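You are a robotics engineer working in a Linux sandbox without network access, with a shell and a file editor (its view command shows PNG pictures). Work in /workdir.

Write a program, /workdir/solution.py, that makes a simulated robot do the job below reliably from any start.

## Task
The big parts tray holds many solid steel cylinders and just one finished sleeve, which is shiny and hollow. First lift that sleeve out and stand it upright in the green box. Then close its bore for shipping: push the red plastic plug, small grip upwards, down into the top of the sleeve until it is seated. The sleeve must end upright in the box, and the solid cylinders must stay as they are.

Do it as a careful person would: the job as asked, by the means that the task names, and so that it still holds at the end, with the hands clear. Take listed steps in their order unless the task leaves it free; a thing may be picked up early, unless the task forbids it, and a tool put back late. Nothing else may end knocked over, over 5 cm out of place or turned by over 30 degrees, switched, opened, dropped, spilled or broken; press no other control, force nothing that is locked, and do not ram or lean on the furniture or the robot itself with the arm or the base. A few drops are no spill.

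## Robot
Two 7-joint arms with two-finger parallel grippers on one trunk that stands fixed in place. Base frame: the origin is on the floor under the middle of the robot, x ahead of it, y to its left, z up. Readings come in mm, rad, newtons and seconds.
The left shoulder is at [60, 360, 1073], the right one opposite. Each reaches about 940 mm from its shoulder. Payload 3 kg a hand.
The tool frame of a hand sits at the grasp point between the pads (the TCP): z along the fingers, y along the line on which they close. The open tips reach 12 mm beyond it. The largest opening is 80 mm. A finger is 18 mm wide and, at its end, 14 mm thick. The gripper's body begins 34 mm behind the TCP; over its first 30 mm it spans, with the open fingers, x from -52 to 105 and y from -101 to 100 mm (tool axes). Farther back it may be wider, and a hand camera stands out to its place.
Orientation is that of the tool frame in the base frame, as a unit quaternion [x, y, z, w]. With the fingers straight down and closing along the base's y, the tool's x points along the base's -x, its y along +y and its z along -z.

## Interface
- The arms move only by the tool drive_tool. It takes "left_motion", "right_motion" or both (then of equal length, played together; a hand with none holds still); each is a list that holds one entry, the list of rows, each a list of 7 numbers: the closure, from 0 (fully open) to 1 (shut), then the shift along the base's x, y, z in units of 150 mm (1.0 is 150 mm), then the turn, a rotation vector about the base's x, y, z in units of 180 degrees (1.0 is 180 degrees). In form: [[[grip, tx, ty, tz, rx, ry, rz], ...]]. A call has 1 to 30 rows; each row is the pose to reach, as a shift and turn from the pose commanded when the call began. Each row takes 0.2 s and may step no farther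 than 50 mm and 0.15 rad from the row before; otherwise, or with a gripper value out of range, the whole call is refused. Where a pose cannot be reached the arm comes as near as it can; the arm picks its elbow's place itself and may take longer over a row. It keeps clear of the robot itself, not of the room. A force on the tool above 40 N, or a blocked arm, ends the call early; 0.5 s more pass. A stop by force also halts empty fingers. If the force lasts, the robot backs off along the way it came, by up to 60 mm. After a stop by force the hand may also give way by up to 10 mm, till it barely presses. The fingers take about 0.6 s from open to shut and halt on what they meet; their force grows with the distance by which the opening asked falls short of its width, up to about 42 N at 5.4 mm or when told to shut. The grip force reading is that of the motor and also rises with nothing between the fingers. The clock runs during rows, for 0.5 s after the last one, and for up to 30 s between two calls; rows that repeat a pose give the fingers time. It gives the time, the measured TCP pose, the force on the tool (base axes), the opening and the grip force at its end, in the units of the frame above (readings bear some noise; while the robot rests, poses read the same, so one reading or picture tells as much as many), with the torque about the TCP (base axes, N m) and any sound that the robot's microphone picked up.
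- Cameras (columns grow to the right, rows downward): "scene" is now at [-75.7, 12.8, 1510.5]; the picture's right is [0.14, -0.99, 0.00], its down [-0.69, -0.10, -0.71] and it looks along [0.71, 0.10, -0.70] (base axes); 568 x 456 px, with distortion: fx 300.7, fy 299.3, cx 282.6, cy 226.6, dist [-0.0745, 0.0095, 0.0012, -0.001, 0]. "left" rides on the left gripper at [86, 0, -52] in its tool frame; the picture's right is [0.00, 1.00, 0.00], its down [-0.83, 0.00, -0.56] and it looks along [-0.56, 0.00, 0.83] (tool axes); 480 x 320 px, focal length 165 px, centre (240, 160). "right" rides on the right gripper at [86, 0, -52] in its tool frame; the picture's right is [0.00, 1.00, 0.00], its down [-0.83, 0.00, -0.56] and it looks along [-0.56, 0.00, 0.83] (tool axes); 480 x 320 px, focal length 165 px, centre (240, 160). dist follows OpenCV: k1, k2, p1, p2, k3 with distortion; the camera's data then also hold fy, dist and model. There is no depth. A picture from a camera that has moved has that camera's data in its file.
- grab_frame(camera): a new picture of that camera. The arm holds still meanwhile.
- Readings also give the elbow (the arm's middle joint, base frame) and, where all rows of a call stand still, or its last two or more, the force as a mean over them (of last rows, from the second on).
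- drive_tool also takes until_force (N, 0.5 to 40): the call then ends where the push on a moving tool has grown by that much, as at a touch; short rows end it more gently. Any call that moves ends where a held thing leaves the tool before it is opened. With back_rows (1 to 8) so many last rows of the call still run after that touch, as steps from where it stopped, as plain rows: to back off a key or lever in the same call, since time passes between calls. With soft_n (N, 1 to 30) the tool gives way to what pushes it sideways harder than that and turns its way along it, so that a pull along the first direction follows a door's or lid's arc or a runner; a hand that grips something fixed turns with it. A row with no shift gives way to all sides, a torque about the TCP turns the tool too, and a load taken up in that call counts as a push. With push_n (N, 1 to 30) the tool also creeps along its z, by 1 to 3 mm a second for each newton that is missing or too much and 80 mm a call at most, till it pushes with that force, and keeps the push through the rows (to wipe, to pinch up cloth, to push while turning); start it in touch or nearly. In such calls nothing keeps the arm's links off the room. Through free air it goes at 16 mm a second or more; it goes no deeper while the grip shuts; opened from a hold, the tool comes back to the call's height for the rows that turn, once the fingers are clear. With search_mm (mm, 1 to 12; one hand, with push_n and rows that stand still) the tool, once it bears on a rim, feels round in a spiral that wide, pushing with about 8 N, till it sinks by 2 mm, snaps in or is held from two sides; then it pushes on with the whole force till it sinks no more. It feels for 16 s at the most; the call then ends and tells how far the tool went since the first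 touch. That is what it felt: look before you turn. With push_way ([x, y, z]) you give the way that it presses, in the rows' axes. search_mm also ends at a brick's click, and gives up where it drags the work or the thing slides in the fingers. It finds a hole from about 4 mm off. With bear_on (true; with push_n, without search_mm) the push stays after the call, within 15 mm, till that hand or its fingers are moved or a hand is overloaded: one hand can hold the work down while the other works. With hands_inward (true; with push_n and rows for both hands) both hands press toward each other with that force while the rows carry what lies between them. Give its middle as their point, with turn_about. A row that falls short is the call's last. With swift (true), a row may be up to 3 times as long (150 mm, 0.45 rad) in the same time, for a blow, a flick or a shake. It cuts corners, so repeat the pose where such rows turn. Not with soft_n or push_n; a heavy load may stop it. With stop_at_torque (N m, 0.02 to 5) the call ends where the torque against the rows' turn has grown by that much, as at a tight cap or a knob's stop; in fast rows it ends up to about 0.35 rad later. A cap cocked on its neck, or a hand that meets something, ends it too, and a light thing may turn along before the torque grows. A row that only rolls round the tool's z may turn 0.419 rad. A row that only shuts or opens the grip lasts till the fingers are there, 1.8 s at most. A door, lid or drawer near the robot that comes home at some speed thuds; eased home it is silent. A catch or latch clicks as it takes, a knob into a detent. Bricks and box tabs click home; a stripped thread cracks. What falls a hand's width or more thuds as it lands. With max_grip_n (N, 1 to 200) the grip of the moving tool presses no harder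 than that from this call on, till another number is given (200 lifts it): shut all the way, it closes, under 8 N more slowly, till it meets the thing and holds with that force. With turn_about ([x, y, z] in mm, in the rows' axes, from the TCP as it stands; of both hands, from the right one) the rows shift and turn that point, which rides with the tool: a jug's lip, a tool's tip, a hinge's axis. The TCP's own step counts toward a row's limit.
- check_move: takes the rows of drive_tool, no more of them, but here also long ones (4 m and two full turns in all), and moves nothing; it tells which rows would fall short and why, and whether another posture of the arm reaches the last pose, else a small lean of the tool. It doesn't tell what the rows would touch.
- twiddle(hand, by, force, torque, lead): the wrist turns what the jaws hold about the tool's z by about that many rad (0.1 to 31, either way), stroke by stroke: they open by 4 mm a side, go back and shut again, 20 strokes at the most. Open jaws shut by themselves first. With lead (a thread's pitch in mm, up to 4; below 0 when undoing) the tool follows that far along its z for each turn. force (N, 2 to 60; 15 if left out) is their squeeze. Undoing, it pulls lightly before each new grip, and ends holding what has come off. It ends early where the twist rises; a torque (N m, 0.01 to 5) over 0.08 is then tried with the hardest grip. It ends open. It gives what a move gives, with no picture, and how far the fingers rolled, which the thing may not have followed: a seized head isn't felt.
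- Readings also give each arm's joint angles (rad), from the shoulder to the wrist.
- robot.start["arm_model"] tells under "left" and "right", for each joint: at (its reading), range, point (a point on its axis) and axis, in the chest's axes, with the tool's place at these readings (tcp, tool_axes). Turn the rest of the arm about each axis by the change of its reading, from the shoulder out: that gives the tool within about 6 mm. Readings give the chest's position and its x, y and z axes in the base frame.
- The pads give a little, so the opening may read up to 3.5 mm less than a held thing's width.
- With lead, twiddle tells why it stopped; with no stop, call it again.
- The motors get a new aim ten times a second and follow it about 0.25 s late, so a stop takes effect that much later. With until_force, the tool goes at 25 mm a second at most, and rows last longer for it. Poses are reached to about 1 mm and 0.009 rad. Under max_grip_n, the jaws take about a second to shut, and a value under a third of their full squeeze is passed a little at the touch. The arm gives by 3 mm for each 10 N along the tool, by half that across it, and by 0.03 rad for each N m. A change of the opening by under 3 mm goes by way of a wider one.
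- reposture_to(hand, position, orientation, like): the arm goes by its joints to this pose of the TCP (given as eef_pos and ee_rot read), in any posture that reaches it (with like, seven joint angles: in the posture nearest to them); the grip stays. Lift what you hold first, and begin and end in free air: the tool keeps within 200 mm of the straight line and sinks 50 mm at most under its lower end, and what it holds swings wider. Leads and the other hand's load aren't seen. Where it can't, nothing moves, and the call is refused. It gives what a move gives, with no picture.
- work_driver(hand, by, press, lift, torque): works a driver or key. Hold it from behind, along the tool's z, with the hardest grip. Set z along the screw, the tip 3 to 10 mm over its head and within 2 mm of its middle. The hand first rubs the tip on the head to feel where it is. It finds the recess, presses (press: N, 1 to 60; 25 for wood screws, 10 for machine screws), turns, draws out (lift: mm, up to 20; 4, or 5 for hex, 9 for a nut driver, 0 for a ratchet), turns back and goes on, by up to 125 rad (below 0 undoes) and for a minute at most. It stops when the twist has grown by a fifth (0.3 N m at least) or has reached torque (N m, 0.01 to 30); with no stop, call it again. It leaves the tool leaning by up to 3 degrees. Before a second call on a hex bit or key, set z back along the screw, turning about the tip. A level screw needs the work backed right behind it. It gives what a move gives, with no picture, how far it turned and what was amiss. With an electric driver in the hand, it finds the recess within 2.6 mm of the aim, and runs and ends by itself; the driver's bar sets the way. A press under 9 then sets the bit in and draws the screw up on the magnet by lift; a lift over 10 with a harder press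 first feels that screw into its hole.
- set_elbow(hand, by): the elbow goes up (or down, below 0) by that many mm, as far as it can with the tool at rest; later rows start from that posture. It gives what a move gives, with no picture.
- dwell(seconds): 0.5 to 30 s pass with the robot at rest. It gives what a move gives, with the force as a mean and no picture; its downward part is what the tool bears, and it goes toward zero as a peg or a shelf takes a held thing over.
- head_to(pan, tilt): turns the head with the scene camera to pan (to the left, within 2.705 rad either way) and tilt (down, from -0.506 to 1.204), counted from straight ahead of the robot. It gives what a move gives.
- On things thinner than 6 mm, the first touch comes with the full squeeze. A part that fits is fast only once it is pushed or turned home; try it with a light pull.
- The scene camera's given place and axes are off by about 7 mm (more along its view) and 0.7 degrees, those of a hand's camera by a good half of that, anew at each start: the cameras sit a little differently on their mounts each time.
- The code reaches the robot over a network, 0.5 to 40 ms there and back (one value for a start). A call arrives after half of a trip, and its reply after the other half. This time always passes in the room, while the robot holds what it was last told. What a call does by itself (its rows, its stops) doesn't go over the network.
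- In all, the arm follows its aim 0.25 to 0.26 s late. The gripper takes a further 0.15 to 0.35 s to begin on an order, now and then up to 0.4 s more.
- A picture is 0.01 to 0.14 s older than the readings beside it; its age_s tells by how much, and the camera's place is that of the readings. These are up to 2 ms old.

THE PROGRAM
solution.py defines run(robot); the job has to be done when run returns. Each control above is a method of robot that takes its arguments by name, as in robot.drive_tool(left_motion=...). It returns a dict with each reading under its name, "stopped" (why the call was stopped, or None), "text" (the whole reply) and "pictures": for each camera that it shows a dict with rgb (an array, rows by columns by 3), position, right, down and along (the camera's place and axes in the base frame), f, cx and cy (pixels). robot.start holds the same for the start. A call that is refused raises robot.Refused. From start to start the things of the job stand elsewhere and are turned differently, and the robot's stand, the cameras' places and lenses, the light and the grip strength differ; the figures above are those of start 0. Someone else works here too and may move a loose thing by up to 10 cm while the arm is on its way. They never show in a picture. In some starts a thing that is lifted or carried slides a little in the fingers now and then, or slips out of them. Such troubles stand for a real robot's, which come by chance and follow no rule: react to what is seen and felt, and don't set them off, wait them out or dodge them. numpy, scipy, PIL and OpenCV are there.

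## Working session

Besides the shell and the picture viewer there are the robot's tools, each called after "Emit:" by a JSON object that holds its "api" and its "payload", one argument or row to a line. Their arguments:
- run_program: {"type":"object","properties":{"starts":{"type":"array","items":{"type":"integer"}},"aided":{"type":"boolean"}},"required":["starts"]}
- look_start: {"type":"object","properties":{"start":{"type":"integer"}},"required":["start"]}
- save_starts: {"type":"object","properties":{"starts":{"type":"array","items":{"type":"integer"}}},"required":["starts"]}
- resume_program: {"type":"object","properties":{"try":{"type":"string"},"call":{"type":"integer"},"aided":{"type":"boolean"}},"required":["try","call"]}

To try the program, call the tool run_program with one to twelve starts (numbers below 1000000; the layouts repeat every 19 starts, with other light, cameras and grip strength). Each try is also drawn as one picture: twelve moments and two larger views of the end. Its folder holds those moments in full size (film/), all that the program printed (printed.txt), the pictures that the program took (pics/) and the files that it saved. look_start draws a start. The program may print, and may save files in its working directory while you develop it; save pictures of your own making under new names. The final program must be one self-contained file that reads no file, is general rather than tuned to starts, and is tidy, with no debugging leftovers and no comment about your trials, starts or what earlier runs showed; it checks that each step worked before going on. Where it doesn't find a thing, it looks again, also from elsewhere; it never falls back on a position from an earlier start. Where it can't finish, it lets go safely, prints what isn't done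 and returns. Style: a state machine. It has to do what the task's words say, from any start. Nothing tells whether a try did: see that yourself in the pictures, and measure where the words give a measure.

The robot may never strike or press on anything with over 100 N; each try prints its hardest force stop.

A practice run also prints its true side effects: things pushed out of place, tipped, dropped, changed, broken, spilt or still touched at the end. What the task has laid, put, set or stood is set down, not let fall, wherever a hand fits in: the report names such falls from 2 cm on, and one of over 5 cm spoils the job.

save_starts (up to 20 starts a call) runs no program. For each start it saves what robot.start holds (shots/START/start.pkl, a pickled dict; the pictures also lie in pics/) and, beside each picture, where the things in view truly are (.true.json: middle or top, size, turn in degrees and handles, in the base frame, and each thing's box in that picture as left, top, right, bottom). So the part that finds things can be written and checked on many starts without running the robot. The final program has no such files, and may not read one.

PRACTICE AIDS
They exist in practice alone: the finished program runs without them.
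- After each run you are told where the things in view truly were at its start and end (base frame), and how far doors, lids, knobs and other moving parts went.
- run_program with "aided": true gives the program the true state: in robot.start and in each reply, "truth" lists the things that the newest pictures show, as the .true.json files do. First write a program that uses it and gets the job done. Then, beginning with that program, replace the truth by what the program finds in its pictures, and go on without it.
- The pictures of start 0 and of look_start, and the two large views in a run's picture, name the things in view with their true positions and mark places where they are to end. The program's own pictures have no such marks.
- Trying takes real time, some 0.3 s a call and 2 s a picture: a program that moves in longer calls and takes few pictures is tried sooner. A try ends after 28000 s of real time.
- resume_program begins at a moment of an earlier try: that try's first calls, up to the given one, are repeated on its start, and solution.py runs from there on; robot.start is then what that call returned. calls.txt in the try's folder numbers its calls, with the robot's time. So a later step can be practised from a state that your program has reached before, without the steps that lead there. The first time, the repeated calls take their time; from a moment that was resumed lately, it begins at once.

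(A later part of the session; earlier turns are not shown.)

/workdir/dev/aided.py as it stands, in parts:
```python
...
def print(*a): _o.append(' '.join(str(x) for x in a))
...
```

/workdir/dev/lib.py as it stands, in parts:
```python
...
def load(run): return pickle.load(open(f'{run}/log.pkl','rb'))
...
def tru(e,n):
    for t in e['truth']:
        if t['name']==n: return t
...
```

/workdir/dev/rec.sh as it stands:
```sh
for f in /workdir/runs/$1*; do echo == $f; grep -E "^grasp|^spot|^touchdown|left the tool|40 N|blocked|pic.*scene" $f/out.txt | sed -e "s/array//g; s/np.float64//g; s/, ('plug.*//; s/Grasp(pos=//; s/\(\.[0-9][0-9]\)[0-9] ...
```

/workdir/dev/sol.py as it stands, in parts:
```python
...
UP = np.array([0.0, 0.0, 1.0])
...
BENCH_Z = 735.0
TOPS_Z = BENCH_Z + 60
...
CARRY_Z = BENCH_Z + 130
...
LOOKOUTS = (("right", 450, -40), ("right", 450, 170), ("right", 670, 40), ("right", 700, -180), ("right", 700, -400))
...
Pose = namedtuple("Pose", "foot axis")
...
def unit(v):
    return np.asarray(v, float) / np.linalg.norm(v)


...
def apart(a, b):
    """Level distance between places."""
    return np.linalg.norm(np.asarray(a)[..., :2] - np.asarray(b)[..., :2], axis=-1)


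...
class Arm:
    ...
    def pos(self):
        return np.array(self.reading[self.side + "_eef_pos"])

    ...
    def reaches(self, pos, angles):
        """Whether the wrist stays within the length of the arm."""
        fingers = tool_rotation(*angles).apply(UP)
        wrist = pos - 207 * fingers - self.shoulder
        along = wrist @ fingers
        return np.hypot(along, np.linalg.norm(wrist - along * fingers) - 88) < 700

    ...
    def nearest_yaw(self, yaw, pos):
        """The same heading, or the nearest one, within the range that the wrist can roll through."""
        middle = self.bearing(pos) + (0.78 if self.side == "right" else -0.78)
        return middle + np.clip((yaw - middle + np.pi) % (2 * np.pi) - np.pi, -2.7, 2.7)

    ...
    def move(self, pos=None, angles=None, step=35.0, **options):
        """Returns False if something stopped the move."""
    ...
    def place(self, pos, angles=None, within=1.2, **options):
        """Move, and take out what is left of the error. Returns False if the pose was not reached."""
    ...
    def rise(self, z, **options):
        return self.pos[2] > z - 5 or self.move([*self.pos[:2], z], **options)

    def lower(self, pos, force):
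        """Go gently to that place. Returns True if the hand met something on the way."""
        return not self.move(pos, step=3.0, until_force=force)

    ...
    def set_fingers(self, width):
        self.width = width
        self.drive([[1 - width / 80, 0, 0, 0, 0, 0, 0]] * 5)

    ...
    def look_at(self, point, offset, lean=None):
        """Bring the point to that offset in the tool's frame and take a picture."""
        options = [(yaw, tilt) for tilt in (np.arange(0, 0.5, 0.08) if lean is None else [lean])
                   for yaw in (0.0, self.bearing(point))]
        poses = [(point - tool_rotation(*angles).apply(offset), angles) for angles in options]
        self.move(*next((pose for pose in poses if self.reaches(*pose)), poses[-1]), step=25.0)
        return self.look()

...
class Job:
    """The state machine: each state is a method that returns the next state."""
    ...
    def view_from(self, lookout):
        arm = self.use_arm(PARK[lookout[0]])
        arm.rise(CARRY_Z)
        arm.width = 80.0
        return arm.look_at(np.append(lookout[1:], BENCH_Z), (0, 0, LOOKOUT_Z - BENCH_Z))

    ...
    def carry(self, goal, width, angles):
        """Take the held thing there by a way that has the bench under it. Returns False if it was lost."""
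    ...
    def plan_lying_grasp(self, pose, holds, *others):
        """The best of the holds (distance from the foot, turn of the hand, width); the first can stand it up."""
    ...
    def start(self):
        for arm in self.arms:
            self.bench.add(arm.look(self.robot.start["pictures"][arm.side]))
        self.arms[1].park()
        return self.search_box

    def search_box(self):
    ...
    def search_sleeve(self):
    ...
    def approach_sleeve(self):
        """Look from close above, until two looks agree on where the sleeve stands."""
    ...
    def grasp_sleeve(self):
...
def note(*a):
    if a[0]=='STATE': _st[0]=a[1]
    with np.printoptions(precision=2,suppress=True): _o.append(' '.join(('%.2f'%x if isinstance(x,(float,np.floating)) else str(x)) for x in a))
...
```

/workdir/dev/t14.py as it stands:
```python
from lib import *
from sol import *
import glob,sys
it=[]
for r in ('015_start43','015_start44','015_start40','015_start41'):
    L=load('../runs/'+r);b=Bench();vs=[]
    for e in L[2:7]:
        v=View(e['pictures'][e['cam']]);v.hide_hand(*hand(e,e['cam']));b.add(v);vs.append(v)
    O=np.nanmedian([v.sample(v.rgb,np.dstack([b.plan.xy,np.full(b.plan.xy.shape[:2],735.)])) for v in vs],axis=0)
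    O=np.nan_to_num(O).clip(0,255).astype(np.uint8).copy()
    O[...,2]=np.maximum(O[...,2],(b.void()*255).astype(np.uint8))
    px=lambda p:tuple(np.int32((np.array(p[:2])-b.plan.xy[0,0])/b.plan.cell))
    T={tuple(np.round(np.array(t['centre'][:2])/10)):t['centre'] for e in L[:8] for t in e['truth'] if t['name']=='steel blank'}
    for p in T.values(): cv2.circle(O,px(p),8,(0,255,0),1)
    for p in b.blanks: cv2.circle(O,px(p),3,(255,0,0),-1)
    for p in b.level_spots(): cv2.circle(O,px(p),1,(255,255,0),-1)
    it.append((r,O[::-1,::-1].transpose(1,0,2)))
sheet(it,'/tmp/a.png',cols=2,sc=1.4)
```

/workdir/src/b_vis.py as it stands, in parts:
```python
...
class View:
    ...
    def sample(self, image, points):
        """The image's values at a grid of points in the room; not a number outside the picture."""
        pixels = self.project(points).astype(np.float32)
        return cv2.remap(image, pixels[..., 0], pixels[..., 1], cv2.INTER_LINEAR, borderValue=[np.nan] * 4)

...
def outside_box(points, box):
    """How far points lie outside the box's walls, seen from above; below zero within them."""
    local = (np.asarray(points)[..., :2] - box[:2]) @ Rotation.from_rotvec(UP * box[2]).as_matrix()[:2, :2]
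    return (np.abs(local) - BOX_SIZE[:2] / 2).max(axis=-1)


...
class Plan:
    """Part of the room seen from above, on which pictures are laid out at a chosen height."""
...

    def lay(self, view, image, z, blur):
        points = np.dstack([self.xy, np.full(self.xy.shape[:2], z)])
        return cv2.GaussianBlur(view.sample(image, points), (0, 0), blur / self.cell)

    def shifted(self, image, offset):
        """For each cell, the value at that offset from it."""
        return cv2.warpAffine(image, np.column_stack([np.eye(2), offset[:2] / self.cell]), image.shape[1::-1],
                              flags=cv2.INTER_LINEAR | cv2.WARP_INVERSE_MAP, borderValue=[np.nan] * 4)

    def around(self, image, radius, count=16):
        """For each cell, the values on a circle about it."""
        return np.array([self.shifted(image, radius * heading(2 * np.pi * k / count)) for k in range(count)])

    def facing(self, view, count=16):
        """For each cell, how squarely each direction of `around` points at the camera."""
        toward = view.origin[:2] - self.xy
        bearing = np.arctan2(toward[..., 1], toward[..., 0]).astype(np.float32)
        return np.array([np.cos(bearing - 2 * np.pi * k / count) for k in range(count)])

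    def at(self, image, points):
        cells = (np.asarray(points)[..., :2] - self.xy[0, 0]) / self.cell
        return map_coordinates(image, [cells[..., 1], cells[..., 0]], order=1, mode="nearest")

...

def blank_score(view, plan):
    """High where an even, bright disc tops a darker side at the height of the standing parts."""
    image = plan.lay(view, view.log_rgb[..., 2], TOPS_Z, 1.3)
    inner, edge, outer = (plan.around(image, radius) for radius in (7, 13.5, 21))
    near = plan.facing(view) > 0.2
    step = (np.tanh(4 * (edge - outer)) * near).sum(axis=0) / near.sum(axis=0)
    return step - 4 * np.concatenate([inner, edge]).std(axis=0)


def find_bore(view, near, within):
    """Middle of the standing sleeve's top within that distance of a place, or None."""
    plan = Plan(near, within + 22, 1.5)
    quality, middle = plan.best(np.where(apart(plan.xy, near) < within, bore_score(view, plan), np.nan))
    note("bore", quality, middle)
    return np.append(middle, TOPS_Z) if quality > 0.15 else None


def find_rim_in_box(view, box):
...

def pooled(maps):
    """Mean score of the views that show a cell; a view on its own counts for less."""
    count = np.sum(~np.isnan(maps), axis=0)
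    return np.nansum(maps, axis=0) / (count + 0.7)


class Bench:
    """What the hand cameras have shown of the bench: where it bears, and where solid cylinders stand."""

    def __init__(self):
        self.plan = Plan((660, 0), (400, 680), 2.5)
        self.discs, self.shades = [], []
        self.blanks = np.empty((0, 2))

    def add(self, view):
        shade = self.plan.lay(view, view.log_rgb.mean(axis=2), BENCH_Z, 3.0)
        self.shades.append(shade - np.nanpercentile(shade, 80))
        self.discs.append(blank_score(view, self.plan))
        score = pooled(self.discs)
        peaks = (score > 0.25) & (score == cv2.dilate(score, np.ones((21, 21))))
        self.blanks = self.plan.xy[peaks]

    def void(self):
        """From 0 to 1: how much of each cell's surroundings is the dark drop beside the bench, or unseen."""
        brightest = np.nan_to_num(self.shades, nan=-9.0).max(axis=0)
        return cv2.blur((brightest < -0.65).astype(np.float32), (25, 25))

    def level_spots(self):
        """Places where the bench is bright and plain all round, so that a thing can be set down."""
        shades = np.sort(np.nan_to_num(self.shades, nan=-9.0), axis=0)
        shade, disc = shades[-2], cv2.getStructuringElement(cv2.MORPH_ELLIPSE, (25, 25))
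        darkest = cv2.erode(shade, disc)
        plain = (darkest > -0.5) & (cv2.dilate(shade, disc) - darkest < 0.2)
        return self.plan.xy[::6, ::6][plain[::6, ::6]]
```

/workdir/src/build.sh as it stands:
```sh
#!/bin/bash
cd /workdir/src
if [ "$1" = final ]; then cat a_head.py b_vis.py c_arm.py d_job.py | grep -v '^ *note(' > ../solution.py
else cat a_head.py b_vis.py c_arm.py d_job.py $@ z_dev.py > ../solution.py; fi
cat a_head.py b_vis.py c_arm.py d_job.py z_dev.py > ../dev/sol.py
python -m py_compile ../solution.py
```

View /tmp/a.png

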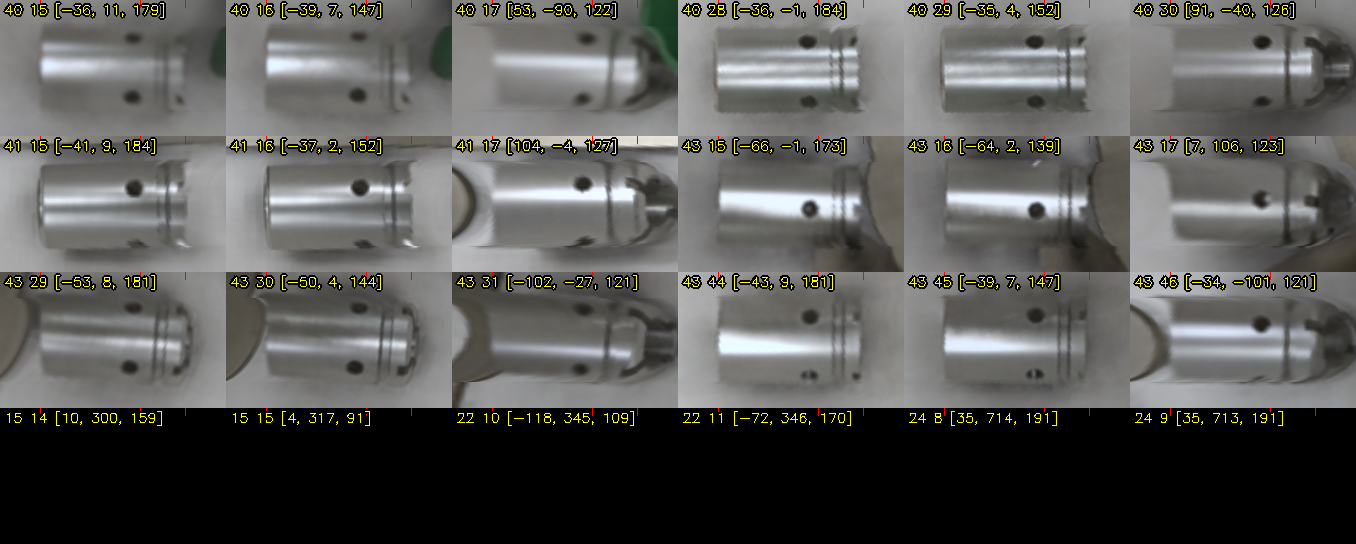

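```bash
cd /workdir/src; cp b_vis.py /tmp/b_vis_old.py; python - <<'E'
s=open('b_vis.py').read()
a=s.index('    def lay(self, view, image, z, blur):');b=s.index('    def shifted(self')
s=s[:a]+'''    def points(self, z, offset=0.0):
        return np.dstack([self.xy + offset, np.full(self.xy.shape[:2], z)])

    def lay(self, view, image, z, blur):
        return cv2.GaussianBlur(view.sample(image, self.points(z)), (0, 0), blur / self.cell)

'''+s[b:]
a=s.index('    def facing(self');b=s.index('    def at(self')
s=s[:a]+s[b:]
a=s.index('def blank_score');b=s.index('def find_bore')
s=s[:a]+'''def blank_score(view, plan):
    """From -1 to 1: how well an even, grey disc with a sharp edge tops a tan side."""
    blue = view.log_rgb[..., 2]
    tan = np.clip(cv2.GaussianBlur(view.log_rgb[..., 0] - blue, (0, 0), 0.8), -0.3, 0.3)
    away = apart(plan.xy, view.origin)
    toward = (view.origin[:2] - plan.xy) / np.maximum(away, 1)[..., None]
    side = np.array([view.sample(tan, plan.points(z, 15 * toward + across * toward[..., ::-1] * [1, -1]))
                     for z in BENCH_Z + np.array([51, 38, 23, 7]) for across in (-8, 8)])
    step = np.tanh(6 * (side[:2].mean(axis=0) - plan.lay(view, tan, TOPS_Z, 6.0)))
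    light = plan.lay(view, blue - np.nanpercentile(blue, 75), TOPS_Z, 1.5)
    top = np.concatenate([plan.around(light, 6, 4), plan.around(light, 12.5, 8)])
    edge = np.tanh(8 * np.abs(plan.around(light, 22, 12) - top.mean(axis=0))).mean(axis=0)
    score = 10.5 * side.mean(axis=0) + 1.3 * (step + top.mean(axis=0)) - 4 * top.std(axis=0) + 2.5 * edge - 3.4
    return np.where(away > 0.25 * (view.origin[2] - TOPS_Z), np.tanh(score), np.nan)


'''+s[b:]
a=s.index('class Bench:')
s=s[:a]+'''class Bench:
    """What the hand cameras have shown of the bench: where it bears, and where solid cylinders stand."""

    def __init__(self):
        self.plan = Plan((660, 0), (400, 680), 2.5)
        self.weights = np.full((2, *self.plan.xy.shape[:2]), 0.01, np.float32)
        self.totals = -self.weights
        self.blanks = np.empty((0, 2))

    def add(self, view):
        """Steep views count most."""
        shade = self.plan.lay(view, view.log_rgb.max(axis=2), BENCH_Z, 2.0)
        maps = np.array([blank_score(view, self.plan), shade - np.nanpercentile(shade, 80)])
        steep = 1 / (1 + (apart(self.plan.xy, view.origin) / (view.origin[2] - TOPS_Z)) ** 2)
        weights = np.array([steep ** 2, steep ** 3]) * np.isfinite(maps)
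        self.totals += weights * np.nan_to_num(maps)
        self.weights += weights
        score = self.totals[0] / self.weights[0]
        self.blanks = self.plan.xy[(score > 0.15) & (score == cv2.dilate(score, disc(9)))]

    def void(self):
        """From 0 to 1: how much of each cell's surroundings is the dark drop beside the bench, or unseen."""
        dark = (self.totals[1] / self.weights[1] < -0.45).astype(np.float32)
        return cv2.blur(cv2.morphologyEx(dark, cv2.MORPH_OPEN, disc(24)), (25, 25))

    def level_spots(self):
        """Places where the bench is bright and plain all round, so that a thing can be set down."""
        shade = self.totals[1] / self.weights[1]
        darkest = cv2.erode(shade, disc(12))
        plain = (darkest > -0.4) & (cv2.dilate(shade, disc(12)) - darkest < 0.2)
        return self.plan.xy[::6, ::6][plain[::6, ::6]]


'''
s=s.replace('''def pooled(maps):''','''def disc(radius):
    return cv2.getStructuringElement(cv2.MORPH_ELLIPSE, (2 * radius + 1, 2 * radius + 1))


def pooled(maps):''')
open('b_vis.py','w').write(s)
E
./build.sh; cd ../dev; sed -i "s/L=load('..\/runs\/'+r);b=Bench();vs=\[\]/L,get=views('..\/runs\/'+r);b=Bench();vs=[]/; s/for e in L\[2:7\]:/for i in range(2,7):/; s/v=View(e\['pictures'\]\[e\['cam'\]\]);v.hide_hand(\*hand(e,e\['cam'\]));/v=get(i);/; s/for p in T.values()/for p in true_blanks(L)[0]/" t14.py; time python t14.py 2>&1 | grep -v Warn
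```

```text
  O=np.nanmedian([v.sample(v.rgb,np.dstack([b.plan.xy,np.full(b.plan.xy.shape[:2],735.)])) for v in vs],axis=0)
real	0m4.864s
user	0m4.836s
sys	0m0.495s
```

View /tmp/a.png

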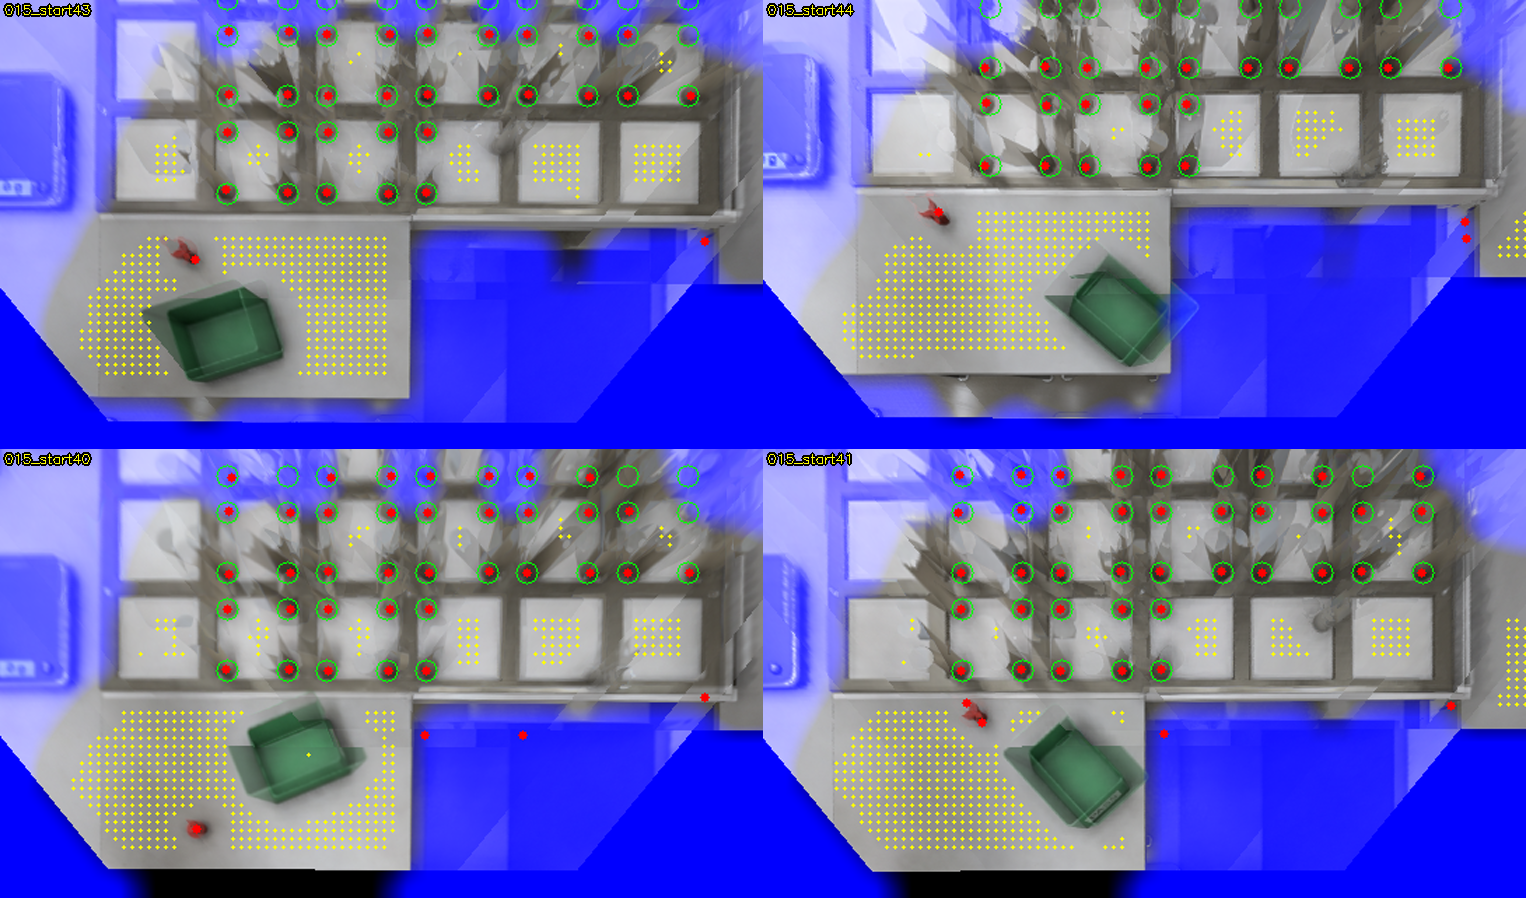

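```bash
cd /workdir/src; python - <<'E'
s=open('b_vis.py').read()
s=s.replace('''    blue = view.log_rgb[..., 2]
    tan = np.clip(cv2.GaussianBlur(view.log_rgb[..., 0] - blue, (0, 0), 0.8), -0.3, 0.3)
''','''    red, green, blue = np.moveaxis(view.log_rgb, 2, 0)
    tan = np.clip(cv2.GaussianBlur(np.minimum(red - blue, 2 * (green - blue)), (0, 0), 0.8), -0.3, 0.3)
''').replace('cv2.MORPH_OPEN, disc(24)','cv2.MORPH_OPEN, disc(12)').replace('Plan((660, 0), (400, 680), 2.5)','Plan((640, 0), (420, 680), 2.5)')
open('b_vis.py','w').write(s)
E
cat > p3.py <<'E'

def _T(n):
    for e in _log[::-1]:
        for t in e['truth']:
            if t['name']==n: return t
def _true_sleeve():
    t=_T('turned sleeve');b=_T('sleeve bore');c=np.array(t['centre'])
    ax=UP if t['tilt']<20 else unit(np.array(b.get('top',b.get('centre')))-c)
    return Pose(c-29*ax,ax)
def run(robot):
    j=Job(robot);rng=np.random.default_rng(int(abs(robot.start['pictures']['scene']['rgb'].sum()))%100000)
    j.start();j.search_box();note('STATE','before');j.search_sleeve();note('blanks',len(j.bench.blanks))
    j.plug=Pose(np.array(_T('bore plug')['centre'])-18*UP,UP);j.box=np.array([*_T('pass box')['top'][:2],np.radians(_T('pass box')['yaw'])])
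    a=j.arm;sp=j.bench.level_spots();vd=j.bench.void();B=j.bench.blanks
    for n in range(8):
        note('STATE','fetch');j.sleeve=s=_true_sleeve();got=False
        if s.foot[2]<700: return
        if s.axis[2]>.5:
            for k in range(2):
                if j.approach_sleeve()==j.grasp_sleeve and j.grasp_sleeve()==j.carry_sleeve: got=True;break
                j.sleeve=_true_sleeve()
                if j.sleeve.axis[2]<.5: break
        else:
            holds=[(29,0.,34),(29,0.,34),(29,np.pi,34),(29,1.571,58),(29,-1.571,58)]
            g=j.plan_lying_grasp(s,holds,(j.plug,36));note('grasp',g)
            if g is None: return
            a.width=g.opening;a.move(np.append(g.pos[:2],CARRY_Z),g.angles);a.place(g.pos+60*UP,within=2.,step=20.);a.lower(g.pos,4);note('short',a.pos-g.pos)
            a.set_fingers(0.);got=a.holds(g.width);a.rise(CARRY_Z,step=15.)
        a=j.arm
        if got:
            for _ in range(999):
                u=rng.random()
                if u<.12: p=j.box[:2]+rng.normal(0,12,2)
                elif u<.24: p=B[rng.integers(len(B))]+[rng.choice([-54,54]),rng.choice([-54,54])]
                elif u<.55: p=j.box[:2]+rng.uniform(-170,170,2)
                else: p=np.array([rng.uniform(620,850),rng.uniform(-450,0)])
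                if -25<outside_box(p,j.box)<32 or apart(p,j.plug.foot)<70: continue
                if max(j.bench.plan.at(vd,p[None]+d)[0] for d in([0,0],[-30,0],[0,-25]))<.02 and a.reaches(np.append(p,745),(0,0)) and apart(B,p).min()>50 and p[1]<330: break
            if s.axis[2]>.5:
                j.carry(np.append(p,CARRY_Z),34,np.array([0.,0.]));a.move(angles=(rng.uniform(-1.5,1.5),rng.choice([-.5,.5])))
            else:
                ang=np.array([a.nearest_yaw(rng.uniform(-3.14,3.14),p),0.]);ang[0]=np.clip(ang[0],-1.7,2.4)
                if j.carry(np.append(p,CARRY_Z),g.width,ang): a.move(np.append(p,775),step=12.,until_force=None) if False else a.lower(np.append(p,772),4)
        a.set_fingers(min(max(a.opening,34)+14,80.));j.picked_from=None;a.rise(CARRY_Z+20);a.move(angles=(0,0))
        note('STATE','after')
        if n in(1,3,5):
            for l in LOOKOUTS: j.view_from(l)
        else: a.width=80.;a.look_at(np.append(a.pos[:2],BENCH_Z),(60,0,245))
        s=_true_sleeve();c=s.foot+29*s.axis
        if c[2]<700: return
        note('STATE','close');a.width=56.
        a.look_at(np.append(c[:2]+rng.normal(0,25,2),TOPS_Z),(45,0,85))
        s=_true_sleeve();c=s.foot+29*s.axis
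        a.look_at(np.append(c[:2]+rng.normal(0,3,2),TOPS_Z),(45,0,85))
E
./build.sh p3.py
```

```text
(no output)
```

Emit:
{"api": "run_program", "payload": {
  "starts": [7,16,24,28,46,47],
  "aided": true
}}

```text
start 7: the program ran to its end; ended at 332 s after 198 calls; force stops 1, the hardest at 44 N; side effects: sleeve tipped; picture: runs/017_start7/film.png
truly, at the start (base frame, mm): turned sleeve middle [765.0, -348.0, 764.0], turned 174.0 degrees; pass box top [563.0, 143.0, 739.0], turned 159.0 degrees; bore plug middle [534.0, 273.0, 753.0], turned 31.0 degrees; sleeve bore top [765.0, -348.0, 775.0], turned 91.0 degrees; parts box middle [563.0, 143.0, 762.0], turned 159.0 degrees; steel blank middle [767.0, 119.0, 765.0], turned 123.0 degrees; steel blank middle [766.0, 48.0, 765.0], turned 153.0 degrees; steel blank middle [767.0, 227.0, 765.0], turned -68.0 degrees; steel blank middle [766.0, -61.0, 765.0], turned -166.0 degrees
truly, at the end (base frame, mm): turned sleeve middle [764.0, -323.0, 755.0], turned 123.0 degrees; pass box top [558.0, 147.0, 739.0], turned 155.0 degrees; bore plug middle [533.0, 272.0, 753.0], turned 31.0 degrees; sleeve bore top [753.0, -326.0, 756.0], turned 101.0 degrees; steel blank middle [941.0, -310.0, 765.0], turned 130.0 degrees; steel blank middle [942.0, -239.0, 765.0], turned 5.0 degrees; steel blank middle [941.0, -417.0, 765.0], turned -89.0 degrees; steel blank middle [767.0, -129.0, 765.0], turned 84.0 degrees; steel blank middle [875.0, -131.0, 765.0], turned 173.0 degrees; steel blank middle [941.0, -488.0, 765.0], turned -33.0 degrees; steel blank middle [941.0, -130.0, 765.0], turned -32.0 degrees; steel blank middle [1048.0, -309.0, 765.0], turned -61.0 degrees; steel blank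 middle [1049.0, -239.0, 765.0], turned -163.0 degrees; steel blank middle [1048.0, -416.0, 765.0], turned -45.0 degrees; steel blank middle [766.0, -61.0, 765.0], turned -166.0 degrees; steel blank middle [875.0, -60.0, 765.0], turned 91.0 degrees
truly, parts that move: parts scale tare button slides from 0 (shut) to 2 (open) mm: -0 at the start, -0 to -0 on the way, -0 at the end

start 16: the program ran to its end; ended at 271 s after 225 calls; force stops 0; side effects: sleeve was dropped, not set down; turned sleeve was let fall 8 cm into its place; picture: runs/017_start16/film.png
truly, at the start (base frame, mm): turned sleeve middle [773.0, -209.0, 769.0], turned -141.0 degrees; pass box top [458.0, 23.0, 739.0], turned 59.0 degrees; bore plug middle [478.0, 421.0, 753.0], turned -108.0 degrees; sleeve bore top [773.0, -209.0, 780.0], turned 136.0 degrees; steel blank middle [717.0, 277.0, 765.0], turned -68.0 degrees; steel blank middle [717.0, 169.0, 765.0], turned 123.0 degrees; steel blank middle [716.0, 99.0, 765.0], turned 153.0 degrees; steel blank middle [824.0, 278.0, 765.0], turned -100.0 degrees; steel blank middle [824.0, 169.0, 765.0], turned -58.0 degrees; parts box middle [458.0, 23.0, 762.0], turned 59.0 degrees; steel blank middle [825.0, 99.0, 765.0], turned -33.0 degrees; steel blank middle [717.0, -79.0, 765.0], turned 84.0 degrees; steel blank middle [890.0, 276.0, 765.0], turned 49.0 degrees; steel blank middle [716.0, -10.0, 765.0], turned -166.0 degrees; steel blank middle [890.0, 170.0, 765.0], turned 119.0 degrees; parts scale tare button middle [699.0, 575.0, 754.0], slid to -0.0 (shut 0.0, open 2.0)
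truly, at the end (base frame, mm): turned sleeve middle [555.0, 80.0, 768.0], turned -100.0 degrees; pass box top [455.0, 19.0, 739.0], turned 57.0 degrees; bore plug middle [478.0, 421.0, 753.0], turned -108.0 degrees; sleeve bore top [552.0, 74.0, 777.0], turned 170.0 degrees; steel blank middle [716.0, 99.0, 765.0], turned 153.0 degrees; steel blank middle [717.0, 169.0, 765.0], turned 123.0 degrees; steel blank middle [716.0, -10.0, 765.0], turned -166.0 degrees; parts box middle [455.0, 19.0, 762.0], turned 57.0 degrees; steel blank middle [717.0, -79.0, 765.0], turned 84.0 degrees; steel blank middle [825.0, 99.0, 765.0], turned -33.0 degrees; steel blank middle [717.0, 277.0, 765.0], turned -68.0 degrees; steel blank middle [824.0, 169.0, 765.0], turned -58.0 degrees; steel blank middle [825.0, -10.0, 765.0], turned 91.0 degrees; steel blank middle [825.0, -81.0, 765.0], turned 173.0 degrees; steel blank middle [891.0, 99.0, 765.0], turned -144.0 degrees; steel blank middle [824.0, 278.0, 765.0], turned -100.0 degrees
truly, parts that move: parts scale tare button slides from 0 (shut) to 2 (open) mm: -0 at the start, -0 to -0 on the way, -0 at the end

start 24: the program ran to its end; ended at 314 s after 174 calls; force stops 0; side effects: sleeve tipped; sleeve was dropped, not set down; turned sleeve was let fall 6 cm into its place; picture: runs/017_start24/film.png
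truly, at the start (base frame, mm): turned sleeve middle [797.0, -208.0, 769.0], turned 170.0 degrees; pass box top [449.0, 260.0, 739.0], turned 108.0 degrees; bore plug middle [596.0, 337.0, 753.0], turned -57.0 degrees; sleeve bore top [797.0, -208.0, 780.0], turned 86.0 degrees; steel blank middle [717.0, -79.0, 765.0], turned 84.0 degrees; steel blank middle [717.0, 277.0, 765.0], turned -68.0 degrees; steel blank middle [717.0, 169.0, 765.0], turned 123.0 degrees; steel blank middle [716.0, 99.0, 765.0], turned 153.0 degrees; steel blank middle [716.0, -11.0, 765.0], turned -166.0 degrees; parts box middle [449.0, 260.0, 762.0], turned 108.0 degrees; steel blank middle [825.0, -81.0, 765.0], turned 173.0 degrees; steel blank middle [824.0, 277.0, 765.0], turned -100.0 degrees; steel blank middle [824.0, 168.0, 765.0], turned -58.0 degrees; steel blank middle [892.0, -189.0, 765.0], turned 5.0 degrees; steel blank middle [891.0, -260.0, 765.0], turned 130.0 degrees; steel blank middle [825.0, 99.0, 765.0], turned -33.0 degrees
truly, at the end (base frame, mm): turned sleeve middle [781.0, -303.0, 752.0], turned -53.0 degrees; pass box top [449.0, 260.0, 739.0], turned 108.0 degrees; bore plug middle [596.0, 337.0, 753.0], turned -57.0 degrees; sleeve bore top [790.0, -297.0, 752.0], turned 127.0 degrees; steel blank middle [891.0, -260.0, 765.0], turned 130.0 degrees; steel blank middle [891.0, -367.0, 765.0], turned -89.0 degrees; steel blank middle [892.0, -189.0, 765.0], turned 5.0 degrees; steel blank middle [891.0, -438.0, 765.0], turned -33.0 degrees; steel blank middle [998.0, -259.0, 765.0], turned -61.0 degrees; steel blank middle [998.0, -366.0, 765.0], turned -45.0 degrees; steel blank middle [999.0, -189.0, 765.0], turned -163.0 degrees; steel blank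 middle [999.0, -437.0, 765.0], turned 36.0 degrees; steel blank middle [825.0, -81.0, 765.0], turned 173.0 degrees; steel blank middle [891.0, -80.0, 765.0], turned -32.0 degrees; steel blank middle [1064.0, -260.0, 765.0], turned -30.0 degrees; steel blank middle [1064.0, -367.0, 765.0], turned 45.0 degrees
truly, parts that move: parts scale tare button slides from 0 (shut) to 2 (open) mm: -0 at the start, -0 to -0 on the way, -0 at the end

start 28: the program ran to its end; ended at 356 s after 210 calls; force stops 0; side effects: sleeve tipped; pass box was pushed out of place; sleeve was dropped, not set down; turned sleeve was let fall 10 cm into its place; picture: runs/017_start28/film.png
truly, at the start (base frame, mm): turned sleeve middle [680.0, -146.0, 764.0], turned 131.0 degrees; pass box top [512.0, 91.0, 739.0], turned -123.0 degrees; bore plug middle [421.0, 215.0, 753.0], turned -164.0 degrees; sleeve bore top [680.0, -146.0, 775.0], turned 47.0 degrees; steel blank middle [667.0, -79.0, 765.0], turned 84.0 degrees; steel blank middle [667.0, 277.0, 765.0], turned -68.0 degrees; steel blank middle [841.0, -260.0, 765.0], turned 130.0 degrees; steel blank middle [667.0, 169.0, 765.0], turned 123.0 degrees; steel blank middle [842.0, -189.0, 765.0], turned 5.0 degrees; steel blank middle [775.0, -81.0, 765.0], turned 173.0 degrees; steel blank middle [774.0, 277.0, 765.0], turned -100.0 degrees; steel blank middle [841.0, -367.0, 765.0], turned -89.0 degrees; steel blank middle [774.0, 168.0, 765.0], turned -58.0 degrees; steel blank middle [666.0, 99.0, 765.0], turned 153.0 degrees; steel blank middle [666.0, -11.0, 765.0], turned -166.0 degrees; steel blank middle [841.0, -80.0, 765.0], turned -32.0 degrees
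truly, at the end (base frame, mm): turned sleeve middle [357.0, 162.0, 756.0], turned -55.0 degrees; pass box top [348.0, 143.0, 739.0], turned 175.0 degrees; bore plug middle [421.0, 215.0, 753.0], turned -164.0 degrees; sleeve bore top [366.0, 168.0, 756.0], turned 125.0 degrees; parts box middle [348.0, 143.0, 762.0], turned 175.0 degrees; steel blank middle [667.0, 169.0, 765.0], turned 123.0 degrees; steel blank middle [666.0, 99.0, 765.0], turned 153.0 degrees; steel blank middle [667.0, 277.0, 765.0], turned -68.0 degrees; parts scale tare button middle [649.0, 575.0, 754.0], slid to -0.0 (shut 0.0, open 2.0); steel blank middle [667.0, -79.0, 765.0], turned 84.0 degrees; steel blank middle [774.0, 168.0, 765.0], turned -58.0 degrees; steel blank middle [775.0, 99.0, 765.0], turned -33.0 degrees; steel blank middle [774.0, 277.0, 765.0], turned -100.0 degrees; parts scale middle [735.0, 630.0, 744.0], turned -90.0 degrees; steel blank middle [775.0, -10.0, 765.0], turned 91.0 degrees; steel blank middle [840.0, 169.0, 765.0], turned 119.0 degrees
truly, parts that move: parts scale tare button slides from 0 (shut) to 2 (open) mm: -0 at the start, -0 to -0 on the way, -0 at the end

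start 46: the program ran to its end; ended at 316 s after 175 calls; force stops 0; side effects: sleeve tipped; picture: runs/017_start46/film.png
truly, at the start (base frame, mm): turned sleeve middle [745.0, -207.0, 764.0], turned -3.0 degrees; pass box top [470.0, 255.0, 739.0], turned -121.0 degrees; bore plug middle [636.0, 245.0, 753.0], turned 143.0 degrees; sleeve bore top [745.0, -207.0, 775.0], turned -87.0 degrees; parts box middle [470.0, 255.0, 762.0], turned -121.0 degrees; steel blank middle [717.0, 327.0, 765.0], turned -68.0 degrees; steel blank middle [717.0, 219.0, 765.0], turned 123.0 degrees; steel blank middle [716.0, 149.0, 765.0], turned 153.0 degrees; steel blank middle [824.0, 327.0, 765.0], turned -100.0 degrees; steel blank middle [825.0, 218.0, 765.0], turned -58.0 degrees; steel blank middle [716.0, 39.0, 765.0], turned -166.0 degrees; steel blank middle [717.0, -29.0, 765.0], turned 84.0 degrees; steel blank middle [825.0, 149.0, 765.0], turned -33.0 degrees; steel blank middle [891.0, -210.0, 765.0], turned 130.0 degrees; steel blank middle [891.0, -317.0, 765.0], turned -89.0 degrees; steel blank middle [892.0, -139.0, 765.0], turned 5.0 degrees
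truly, at the end (base frame, mm): turned sleeve middle [730.0, -206.0, 755.0], turned 134.0 degrees; pass box top [470.0, 255.0, 739.0], turned -121.0 degrees; bore plug middle [636.0, 245.0, 753.0], turned 143.0 degrees; sleeve bore top [722.0, -214.0, 754.0], turned 153.0 degrees; steel blank middle [891.0, -210.0, 765.0], turned 130.0 degrees; steel blank middle [892.0, -139.0, 765.0], turned 5.0 degrees; steel blank middle [891.0, -317.0, 765.0], turned -89.0 degrees; steel blank middle [825.0, -31.0, 765.0], turned 173.0 degrees; steel blank middle [717.0, -29.0, 765.0], turned 84.0 degrees; steel blank middle [892.0, -388.0, 765.0], turned -33.0 degrees; steel blank middle [891.0, -30.0, 765.0], turned -32.0 degrees; steel blank middle [998.0, -209.0, 765.0], turned -61.0 degrees; steel blank middle [999.0, -139.0, 765.0], turned -163.0 degrees; steel blank middle [998.0, -316.0, 765.0], turned -45.0 degrees; steel blank middle [716.0, 39.0, 765.0], turned -166.0 degrees; steel blank middle [825.0, 40.0, 765.0], turned 91.0 degrees
truly, parts that move: parts scale tare button slides from 0 (shut) to 2 (open) mm: -0 at the start, -0 to -0 on the way, -0 at the end
The sleeve is out of reach.
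The sleeve is out of reach.

start 47: the program ran to its end; ended at 282 s after 209 calls; force stops 0; side effects: sleeve was dropped, not set down; turned sleeve was let fall 9 cm into its place; picture: runs/017_start47/film.png
truly, at the start (base frame, mm): turned sleeve middle [680.0, -146.0, 764.0], turned 131.0 degrees; pass box top [512.0, 91.0, 739.0], turned -123.0 degrees; bore plug middle [421.0, 215.0, 753.0], turned -164.0 degrees; sleeve bore top [680.0, -146.0, 775.0], turned 47.0 degrees; steel blank middle [667.0, 277.0, 765.0], turned -68.0 degrees; steel blank middle [667.0, 169.0, 765.0], turned 123.0 degrees; parts box middle [512.0, 91.0, 762.0], turned -123.0 degrees; steel blank middle [666.0, 99.0, 765.0], turned 153.0 degrees; steel blank middle [667.0, -79.0, 765.0], turned 84.0 degrees; steel blank middle [774.0, 277.0, 765.0], turned -100.0 degrees; steel blank middle [666.0, -11.0, 765.0], turned -166.0 degrees; steel blank middle [774.0, 168.0, 765.0], turned -58.0 degrees; steel blank middle [775.0, 99.0, 765.0], turned -33.0 degrees; steel blank middle [840.0, 276.0, 765.0], turned 49.0 degrees; steel blank middle [775.0, -81.0, 765.0], turned 173.0 degrees; steel blank middle [840.0, 169.0, 765.0], turned 119.0 degrees
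truly, at the end (base frame, mm): turned sleeve middle [529.0, 26.0, 768.0], turned 153.0 degrees; pass box top [521.0, 79.0, 739.0], turned -118.0 degrees; bore plug middle [421.0, 215.0, 753.0], turned -164.0 degrees; sleeve bore top [529.0, 26.0, 779.0], turned 70.0 degrees; parts box middle [521.0, 79.0, 762.0], turned -118.0 degrees; steel blank middle [666.0, -11.0, 765.0], turned -166.0 degrees; steel blank middle [666.0, 99.0, 765.0], turned 153.0 degrees; steel blank middle [667.0, -79.0, 765.0], turned 84.0 degrees; steel blank middle [667.0, 169.0, 765.0], turned 123.0 degrees; steel blank middle [775.0, -10.0, 765.0], turned 91.0 degrees; steel blank middle [775.0, 99.0, 765.0], turned -33.0 degrees; steel blank middle [775.0, -81.0, 765.0], turned 173.0 degrees; steel blank middle [774.0, 168.0, 765.0], turned -58.0 degrees; steel blank middle [667.0, 277.0, 765.0], turned -68.0 degrees; steel blank middle [840.0, -9.0, 765.0], turned 159.0 degrees; steel blank middle [841.0, 99.0, 765.0], turned -144.0 degrees
truly, parts that move: parts scale tare button slides from 0 (shut) to 2 (open) mm: -0 at the start, -0 to -0 on the way, -0 at the end
```

```bash
cd /workdir/dev; cat > t20.py <<'E'
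from lib import *
import sys,glob
for r in sorted(glob.glob('../runs/'+sys.argv[1]+'*')):
    L=load(r);p=None;o=[]
    for i,e in enumerate(L):
        t=tru(e,'pass box')
        if t:
            q=np.array([*t['top'][:2],t['yaw']])
            if p is not None and np.abs(q-p).max()>3:o.append((i,q.astype(int).tolist()))
            p=q
    print(r,o)
E
python t20.py 017; grep -n -B7 -A3 "40 N\|blocked" ../runs/017_start7/out.txt | sed -e "s/array//g; s/np.float64//g; s/, ('plug.*//" | cut -c1-170;  sed -e "s/array//g; s/np.float64//g; s/, ('plug[^)]*)//; s/\(\.[0-9]\)[0-9]*/\1/g" ../runs/017_start28/out.txt | awk '/pic 4[0-9] /{f=1} f' | head -60 | cut -c1-150
```

```text
../runs/017_start16 [(14, [455, 19, 57])]
../runs/017_start24 []
../runs/017_start28 [(9, [522, 83, -122]), (14, [529, 95, -137]), (25, [348, 143, 175])]
../runs/017_start46 []
../runs/017_start47 [(25, [521, 80, -119])]
../runs/017_start7 [(9, [569, 141, 157]), (14, [559, 147, 156])]
   pic 40 right [('eeve', [357.0, 162.0, 756.0], 90)]
   283.9 r [700.0, -179.3, 980.3] [-0.0, -0.0, 0.0] F [-0.3, -0.8, -0.4] op 80.0  
   pic 41 right [('eeve', [357.0, 162.0, 756.0], 90)]
   286.5 r [700.6, -399.1, 978.6] [0.0, 0.0, 0.0] F [0.3, -1.0, -0.9] op 80.0  
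   pic 42 right [('eeve', [357.0, 162.0, 756.0], 90)]
STATE close
   291.7 r [436.0, 60.0, 895.8] [0.0, -0.0, -0.0] F [-0.2, -0.2, 0.2] op 55.7  
   293.2 r [388.0, 143.2, 879.6] [0.0, 0.0, -0.0] F [-0.4, -0.3, 0.1] op 55.7  
   pic 43 right [('eeve', [357.0, 162.0, 756.0], 90), (' box', [348.0, 143.0, 762.0], 0)]
   294.5 r [406.1, 162.2, 880.6] [0.0, 0.0, -0.0] F [-1.7, 0.2, 0.2] op 55.7  
   pic 44 right [('eeve', [357.0, 162.0, 756.0], 90), (' box', [348.0, 143.0, 762.0], 0)]
STATE fetch
grasp Grasp(pos=([357., 162., 759.]), angles=((3.7), 0.0), opening=(54.0), width=34, can_stand=True)
   299.7 r [372.1, 162.1, 869.0] [147.0, 0.0, -0.0] F [0.3, -0.3, -0.5] op 54.0  
   302.5 r [357.7, 161.6, 865.8] [-146.0, 0.0, 0.0] F [-0.1, -0.3, 0.8] op 54.0  
   303.8 r [356.4, 162.9, 818.3] [-147.0, -0.0, -0.0] F [-0.2, -0.7, 0.6] op 54.0  
   305.9 r [355.9, 162.4, 802.1] [-147.0, -0.0, -0.0] F [0.3, 0.4, 1.0] op 53.8 {'until_force': 4} stopped in row 8 (right hand): the force on the too
short [-1.1  0.4 43.1]
   308.1 r [356.8, 162.4, 802.3] [-146.0, -0.0, -0.0] F [0.9, -0.2, 0.1] op 0.1  
   309.8 r [355.6, 162.1, 862.8] [-146.0, 0.0, -0.0] F [-0.2, -0.3, -0.8] op 0.1  
   311.8 r [355.7, 162.1, 862.7] [-146.0, 0.0, -0.0] F [0.4, 0.9, -0.9] op 48.2  
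   312.7 r [355.6, 162.8, 886.1] [-146.0, -0.0, 0.0] F [-0.5, -0.4, -0.1] op 48.2  
   317.9 r [356.7, 162.0, 886.8] [67.0, 0.0, -0.0] F [-1.0, 0.2, 0.0] op 48.2  
   320.6 r [355.7, 162.8, 886.5] [0.0, 0.0, 0.0] F [0.1, -0.8, -0.2] op 48.2  
STATE after
   322.4 r [414.7, 162.6, 979.2] [-0.0, 0.0, -0.0] F [-0.7, -0.5, 0.0] op 79.7  
   pic 45 right [('eeve', [357.0, 162.0, 756.0], 90), (' box', [348.0, 143.0, 762.0], 0)]
STATE close
   324.2 r [388.1, 168.5, 881.7] [0.0, -0.0, 0.0] F [-0.1, 0.3, 0.3] op 56.1  
   pic 46 right [('eeve', [357.0, 162.0, 756.0], 90), (' box', [348.0, 143.0, 762.0], 0)]
   325.2 r [399.8, 159.1, 879.1] [0.0, -0.0, 0.0] F [0.4, 0.2, 0.0] op 56.1  
   pic 47 right [('eeve', [357.0, 162.0, 756.0], 90), (' box', [348.0, 143.0, 762.0], 0)]
STATE fetch
grasp Grasp(pos=([357., 162., 759.]), angles=((3.7), 0.0), opening=(54.0), width=34, can_stand=True)
   330.5 r [371.8, 161.4, 869.0] [147.0, 0.0, -1.0] F [0.3, -0.6, 0.1] op 54.0  
   333.2 r [356.7, 161.5, 864.1] [-147.0, 0.0, 0.0] F [0.1, 0.1, 1.0] op 54.0  
   334.6 r [357.6, 161.3, 819.3] [-146.0, -0.0, 0.0] F [0.1, 0.1, 0.2] op 54.0  
   336.7 r [356.0, 162.8, 802.3] [-146.0, 0.0, 0.0] F [0.1, -0.6, 1.0] op 54.0 {'until_force': 4} stopped in row 8 (right hand): the force on the tool
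short [-1.   0.8 43.3]
   338.9 r [355.9, 162.7, 802.4] [-146.0, 0.0, 0.0] F [0.6, -0.5, -1.2] op 0.1  
   340.6 r [357.3, 161.6, 864.9] [-147.0, 0.0, 0.0] F [-0.6, 0.7, -1.2] op 0.1  
   342.8 r [357.2, 161.7, 864.8] [-147.0, 0.0, 0.0] F [-0.2, -0.3, 0.1] op 47.4  
   343.7 r [356.0, 161.2, 885.0] [-147.0, 0.0, 0.0] F [0.3, -0.3, -0.4] op 47.4  
   348.9 r [356.8, 162.9, 885.5] [67.0, 0.0, 0.0] F [-0.1, -0.9, -0.4] op 47.4  
   351.6 r [356.3, 160.4, 885.0] [0.0, 0.0, -0.0] F [0.4, 0.4, 0.2] op 47.4  
STATE after
   353.4 r [414.7, 160.7, 981.1] [0.0, -0.0, -0.0] F [0.2, -0.7, -0.4] op 79.7  
   pic 48 right [('eeve', [357.0, 162.0, 756.0], 90), (' box', [348.0, 143.0, 762.0], 0)]
STATE close
   355.2 r [444.4, 188.4, 878.9] [-0.0, -0.0, -0.0] F [-0.1, -0.3, -0.2] op 55.7  
   pic 49 right [('eeve', [357.0, 162.0, 756.0], 90), (' box', [348.0, 143.0, 762.0], 0)]
   356.4 r [411.2, 160.1, 879.6] [0.0, 0.0, 0.0] F [-0.1, 0.0, 0.4] op 55.7  
   pic 50 right [('eeve', [357.0, 162.0, 756.0], 90), (' box', [348.0, 143.0, 762.0], 0)]
```

```bash
cd /workdir/dev; cat > show.sh <<'E'
#!/bin/bash
# show.sh run from to (regex)
sed -e "s/array//g; s/np.float64//g; s/\(\.[0-9]\)[0-9]*/\1/g; s/\([0-9]\)\.[0-9]\?\([],)]\)/\1\2/g; s/stopped in row/STOP/; s/ (.* hand): the / /; s/'//g; s/  */ /g" /workdir/runs/$1/out.txt | awk "/$2/{f=1} f{print} /$3/{if(f)exit}" | cut -c1-${4:-130}
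E
chmod +x show.sh; ./show.sh 017_start28 'pic 20 ' 'pic 25 ' 120; grep -h "44\|43" ../runs/017_start7/calls.txt | grep -i force | head -3 | cut -c1-300; grep -n "F \[[^]]*[1-9][0-9]\.[0-9]" ../runs/017_start7/out.txt | cut -c1-200
```

```text
 pic 20 right [(eeve, [552, 72, 768], 0), (plug, [421, 215, 753], 0)]
STATE close
 119.8 l [530, 60, 881] [0, -0, -0] F [-0, 0, 0] op 55.9 
 pic 21 left [(eeve, [552, 72, 768], 0), (plug, [421, 215, 753], 0), ( box, [528, 97, 762], 0)]
 121.3 l [599, 75, 880] [0, 0, 0] F [0, 0, -0] op 55.9 
 pic 22 left [(eeve, [552, 72, 768], 0), (plug, [421, 215, 753], 0), ( box, [528, 97, 762], 0)]
STATE fetch
 123.5 r [479, -396, 1026] [0, -0, 0] F [0, 0, 0] op 79.6 
 124.5 l [596, 71, 881] [-0, 0, 0] F [-0, 0, -0] op 55.9 
 pic 23 left [(eeve, [552, 72, 768], 0), (plug, [421, 215, 753], 0), ( box, [528, 97, 762], 0)]
bore 0.9 [551.0 71]
 126.7 l [551, 69, 818] [43, 0, 0] F [0, 0, -0] op 55.9 
 127.7 l [550, 71, 820] [43, 0, 0] F [0, 1, 0] op 55.9 
 pic 24 left [(eeve, [552, 72, 768], 0), (plug, [421, 215, 753], 0), ( box, [528, 97, 762], 0)]
bore 0.9 [552.2 72]
 131.3 l [550, 71, 778] [43, -0, -0] F [-0, 0, 1] op 55.9 {until_force: 5} 
 137.7 l [550, 71, 779] [43, -0, -0] F [0, 0, -0] op 36.9 
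 139.6 l [550, 72, 862] [43, 0, 0] F [0, 0, -4] op 36.8 
 142.0 l [376, 103, 865] [-0, 0, 0] F [-0, 0, -3] op 36.8 
 143.8 l [375, 104, 866] [-3, 29, 0] F [1, 0, -3] op 36.6 
 145.7 l [375, 104, 867] [-3, 29, 0] F [0, -0, -0] op 50.4 
 146.7 l [375, 105, 884] [-3, 29, 0] F [0, 0, 0] op 50.4 
 148.4 l [376, 103, 884] [-0, 0, 0] F [0, 0, 0] op 50.4 
STATE after
 150.2 l [436, 103, 980] [-0, 0, 0] F [-1, -0, -0] op 79.6 
 pic 25 left [(eeve, [357, 162, 756], 90), (plug, [421, 215, 753], 0), ( box, [348, 143, 762], 0)]
96:   125.5 r [738.7, -61.1, 929.7] [23.0, -12.0, 3.0] F [8.3, -32.0, 7.5] op 56.00  
97:   126.2 r [738.9, -61.6, 929.5] [23.0, -13.0, 3.0] F [6.3, -32.1, 7.1] op 56.00  
99:   127.0 r [738.9, -61.6, 929.5] [23.0, -13.0, 3.0] F [7.8, -31.1, 7.1] op 56.00  
103:   128.2 r [738.6, -61.4, 929.6] [23.0, -12.0, 3.0] F [7.3, -32.1, 8.1] op 78.00  
104:   129.0 r [738.6, -61.4, 929.6] [23.0, -12.0, 3.0] F [7.3, -32.6, 8.0] op 78.00  
105:   129.7 r [738.6, -61.4, 929.6] [23.0, -12.0, 3.0] F [7.7, -32.1, 7.3] op 78.00  
106:   130.4 r [738.6, -61.4, 929.6] [23.0, -12.0, 3.0] F [7.0, -31.8, 7.4] op 78.00  
107:   131.2 r [738.6, -61.4, 929.6] [23.0, -12.0, 3.0] F [7.3, -33.0, 7.7] op 78.00  
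108:   132.1 r [738.6, -61.3, 929.6] [23.0, -12.0, 3.0] F [7.6, -33.0, 7.6] op 78.00 {'until_force': 4} 
109:   132.8 r [738.6, -61.4, 929.6] [23.0, -12.0, 3.0] F [8.4, -33.8, 7.7] op 78.00 {'until_force': 4} 
110:   133.5 r [738.6, -61.4, 929.6] [23.0, -12.0, 3.0] F [8.0, -32.9, 8.8] op 78.00 {'until_force': 4} 
111:   134.4 r [738.6, -61.4, 929.6] [23.0, -12.0, 3.0] F [8.2, -32.5, 7.8] op 78.00 {'until_force': 4} 
112:   135.2 r [738.6, -61.4, 929.6] [23.0, -12.0, 3.0] F [8.0, -32.6, 7.4] op 78.00 {'until_force': 4} 
113:   135.9 r [738.6, -61.4, 929.6] [23.0, -12.0, 3.0] F [8.1, -32.4, 7.1] op 78.00 {'until_force': 4} 
114:   136.8 r [738.6, -61.4, 929.6] [23.0, -12.0, 3.0] F [8.5, -31.7, 7.4] op 78.00 {'until_force': 4} 
115:   137.6 r [738.6, -61.4, 929.6] [23.0, -12.0, 3.0] F [7.5, -32.8, 8.3] op 78.00 {'until_force': 4} 
117:   139.9 r [738.8, -61.1, 929.4] [23.0, -13.0, 3.0] F [7.5, -32.1, 7.9] op 0.00  
118:   141.8 r [738.7, -61.1, 929.2] [23.0, -13.0, 3.0] F [8.0, -33.2, 7.8] op 47.90  
119:   142.5 r [738.7, -61.1, 929.2] [23.0, -13.0, 3.0] F [8.1, -33.4, 6.8] op 47.90  
```

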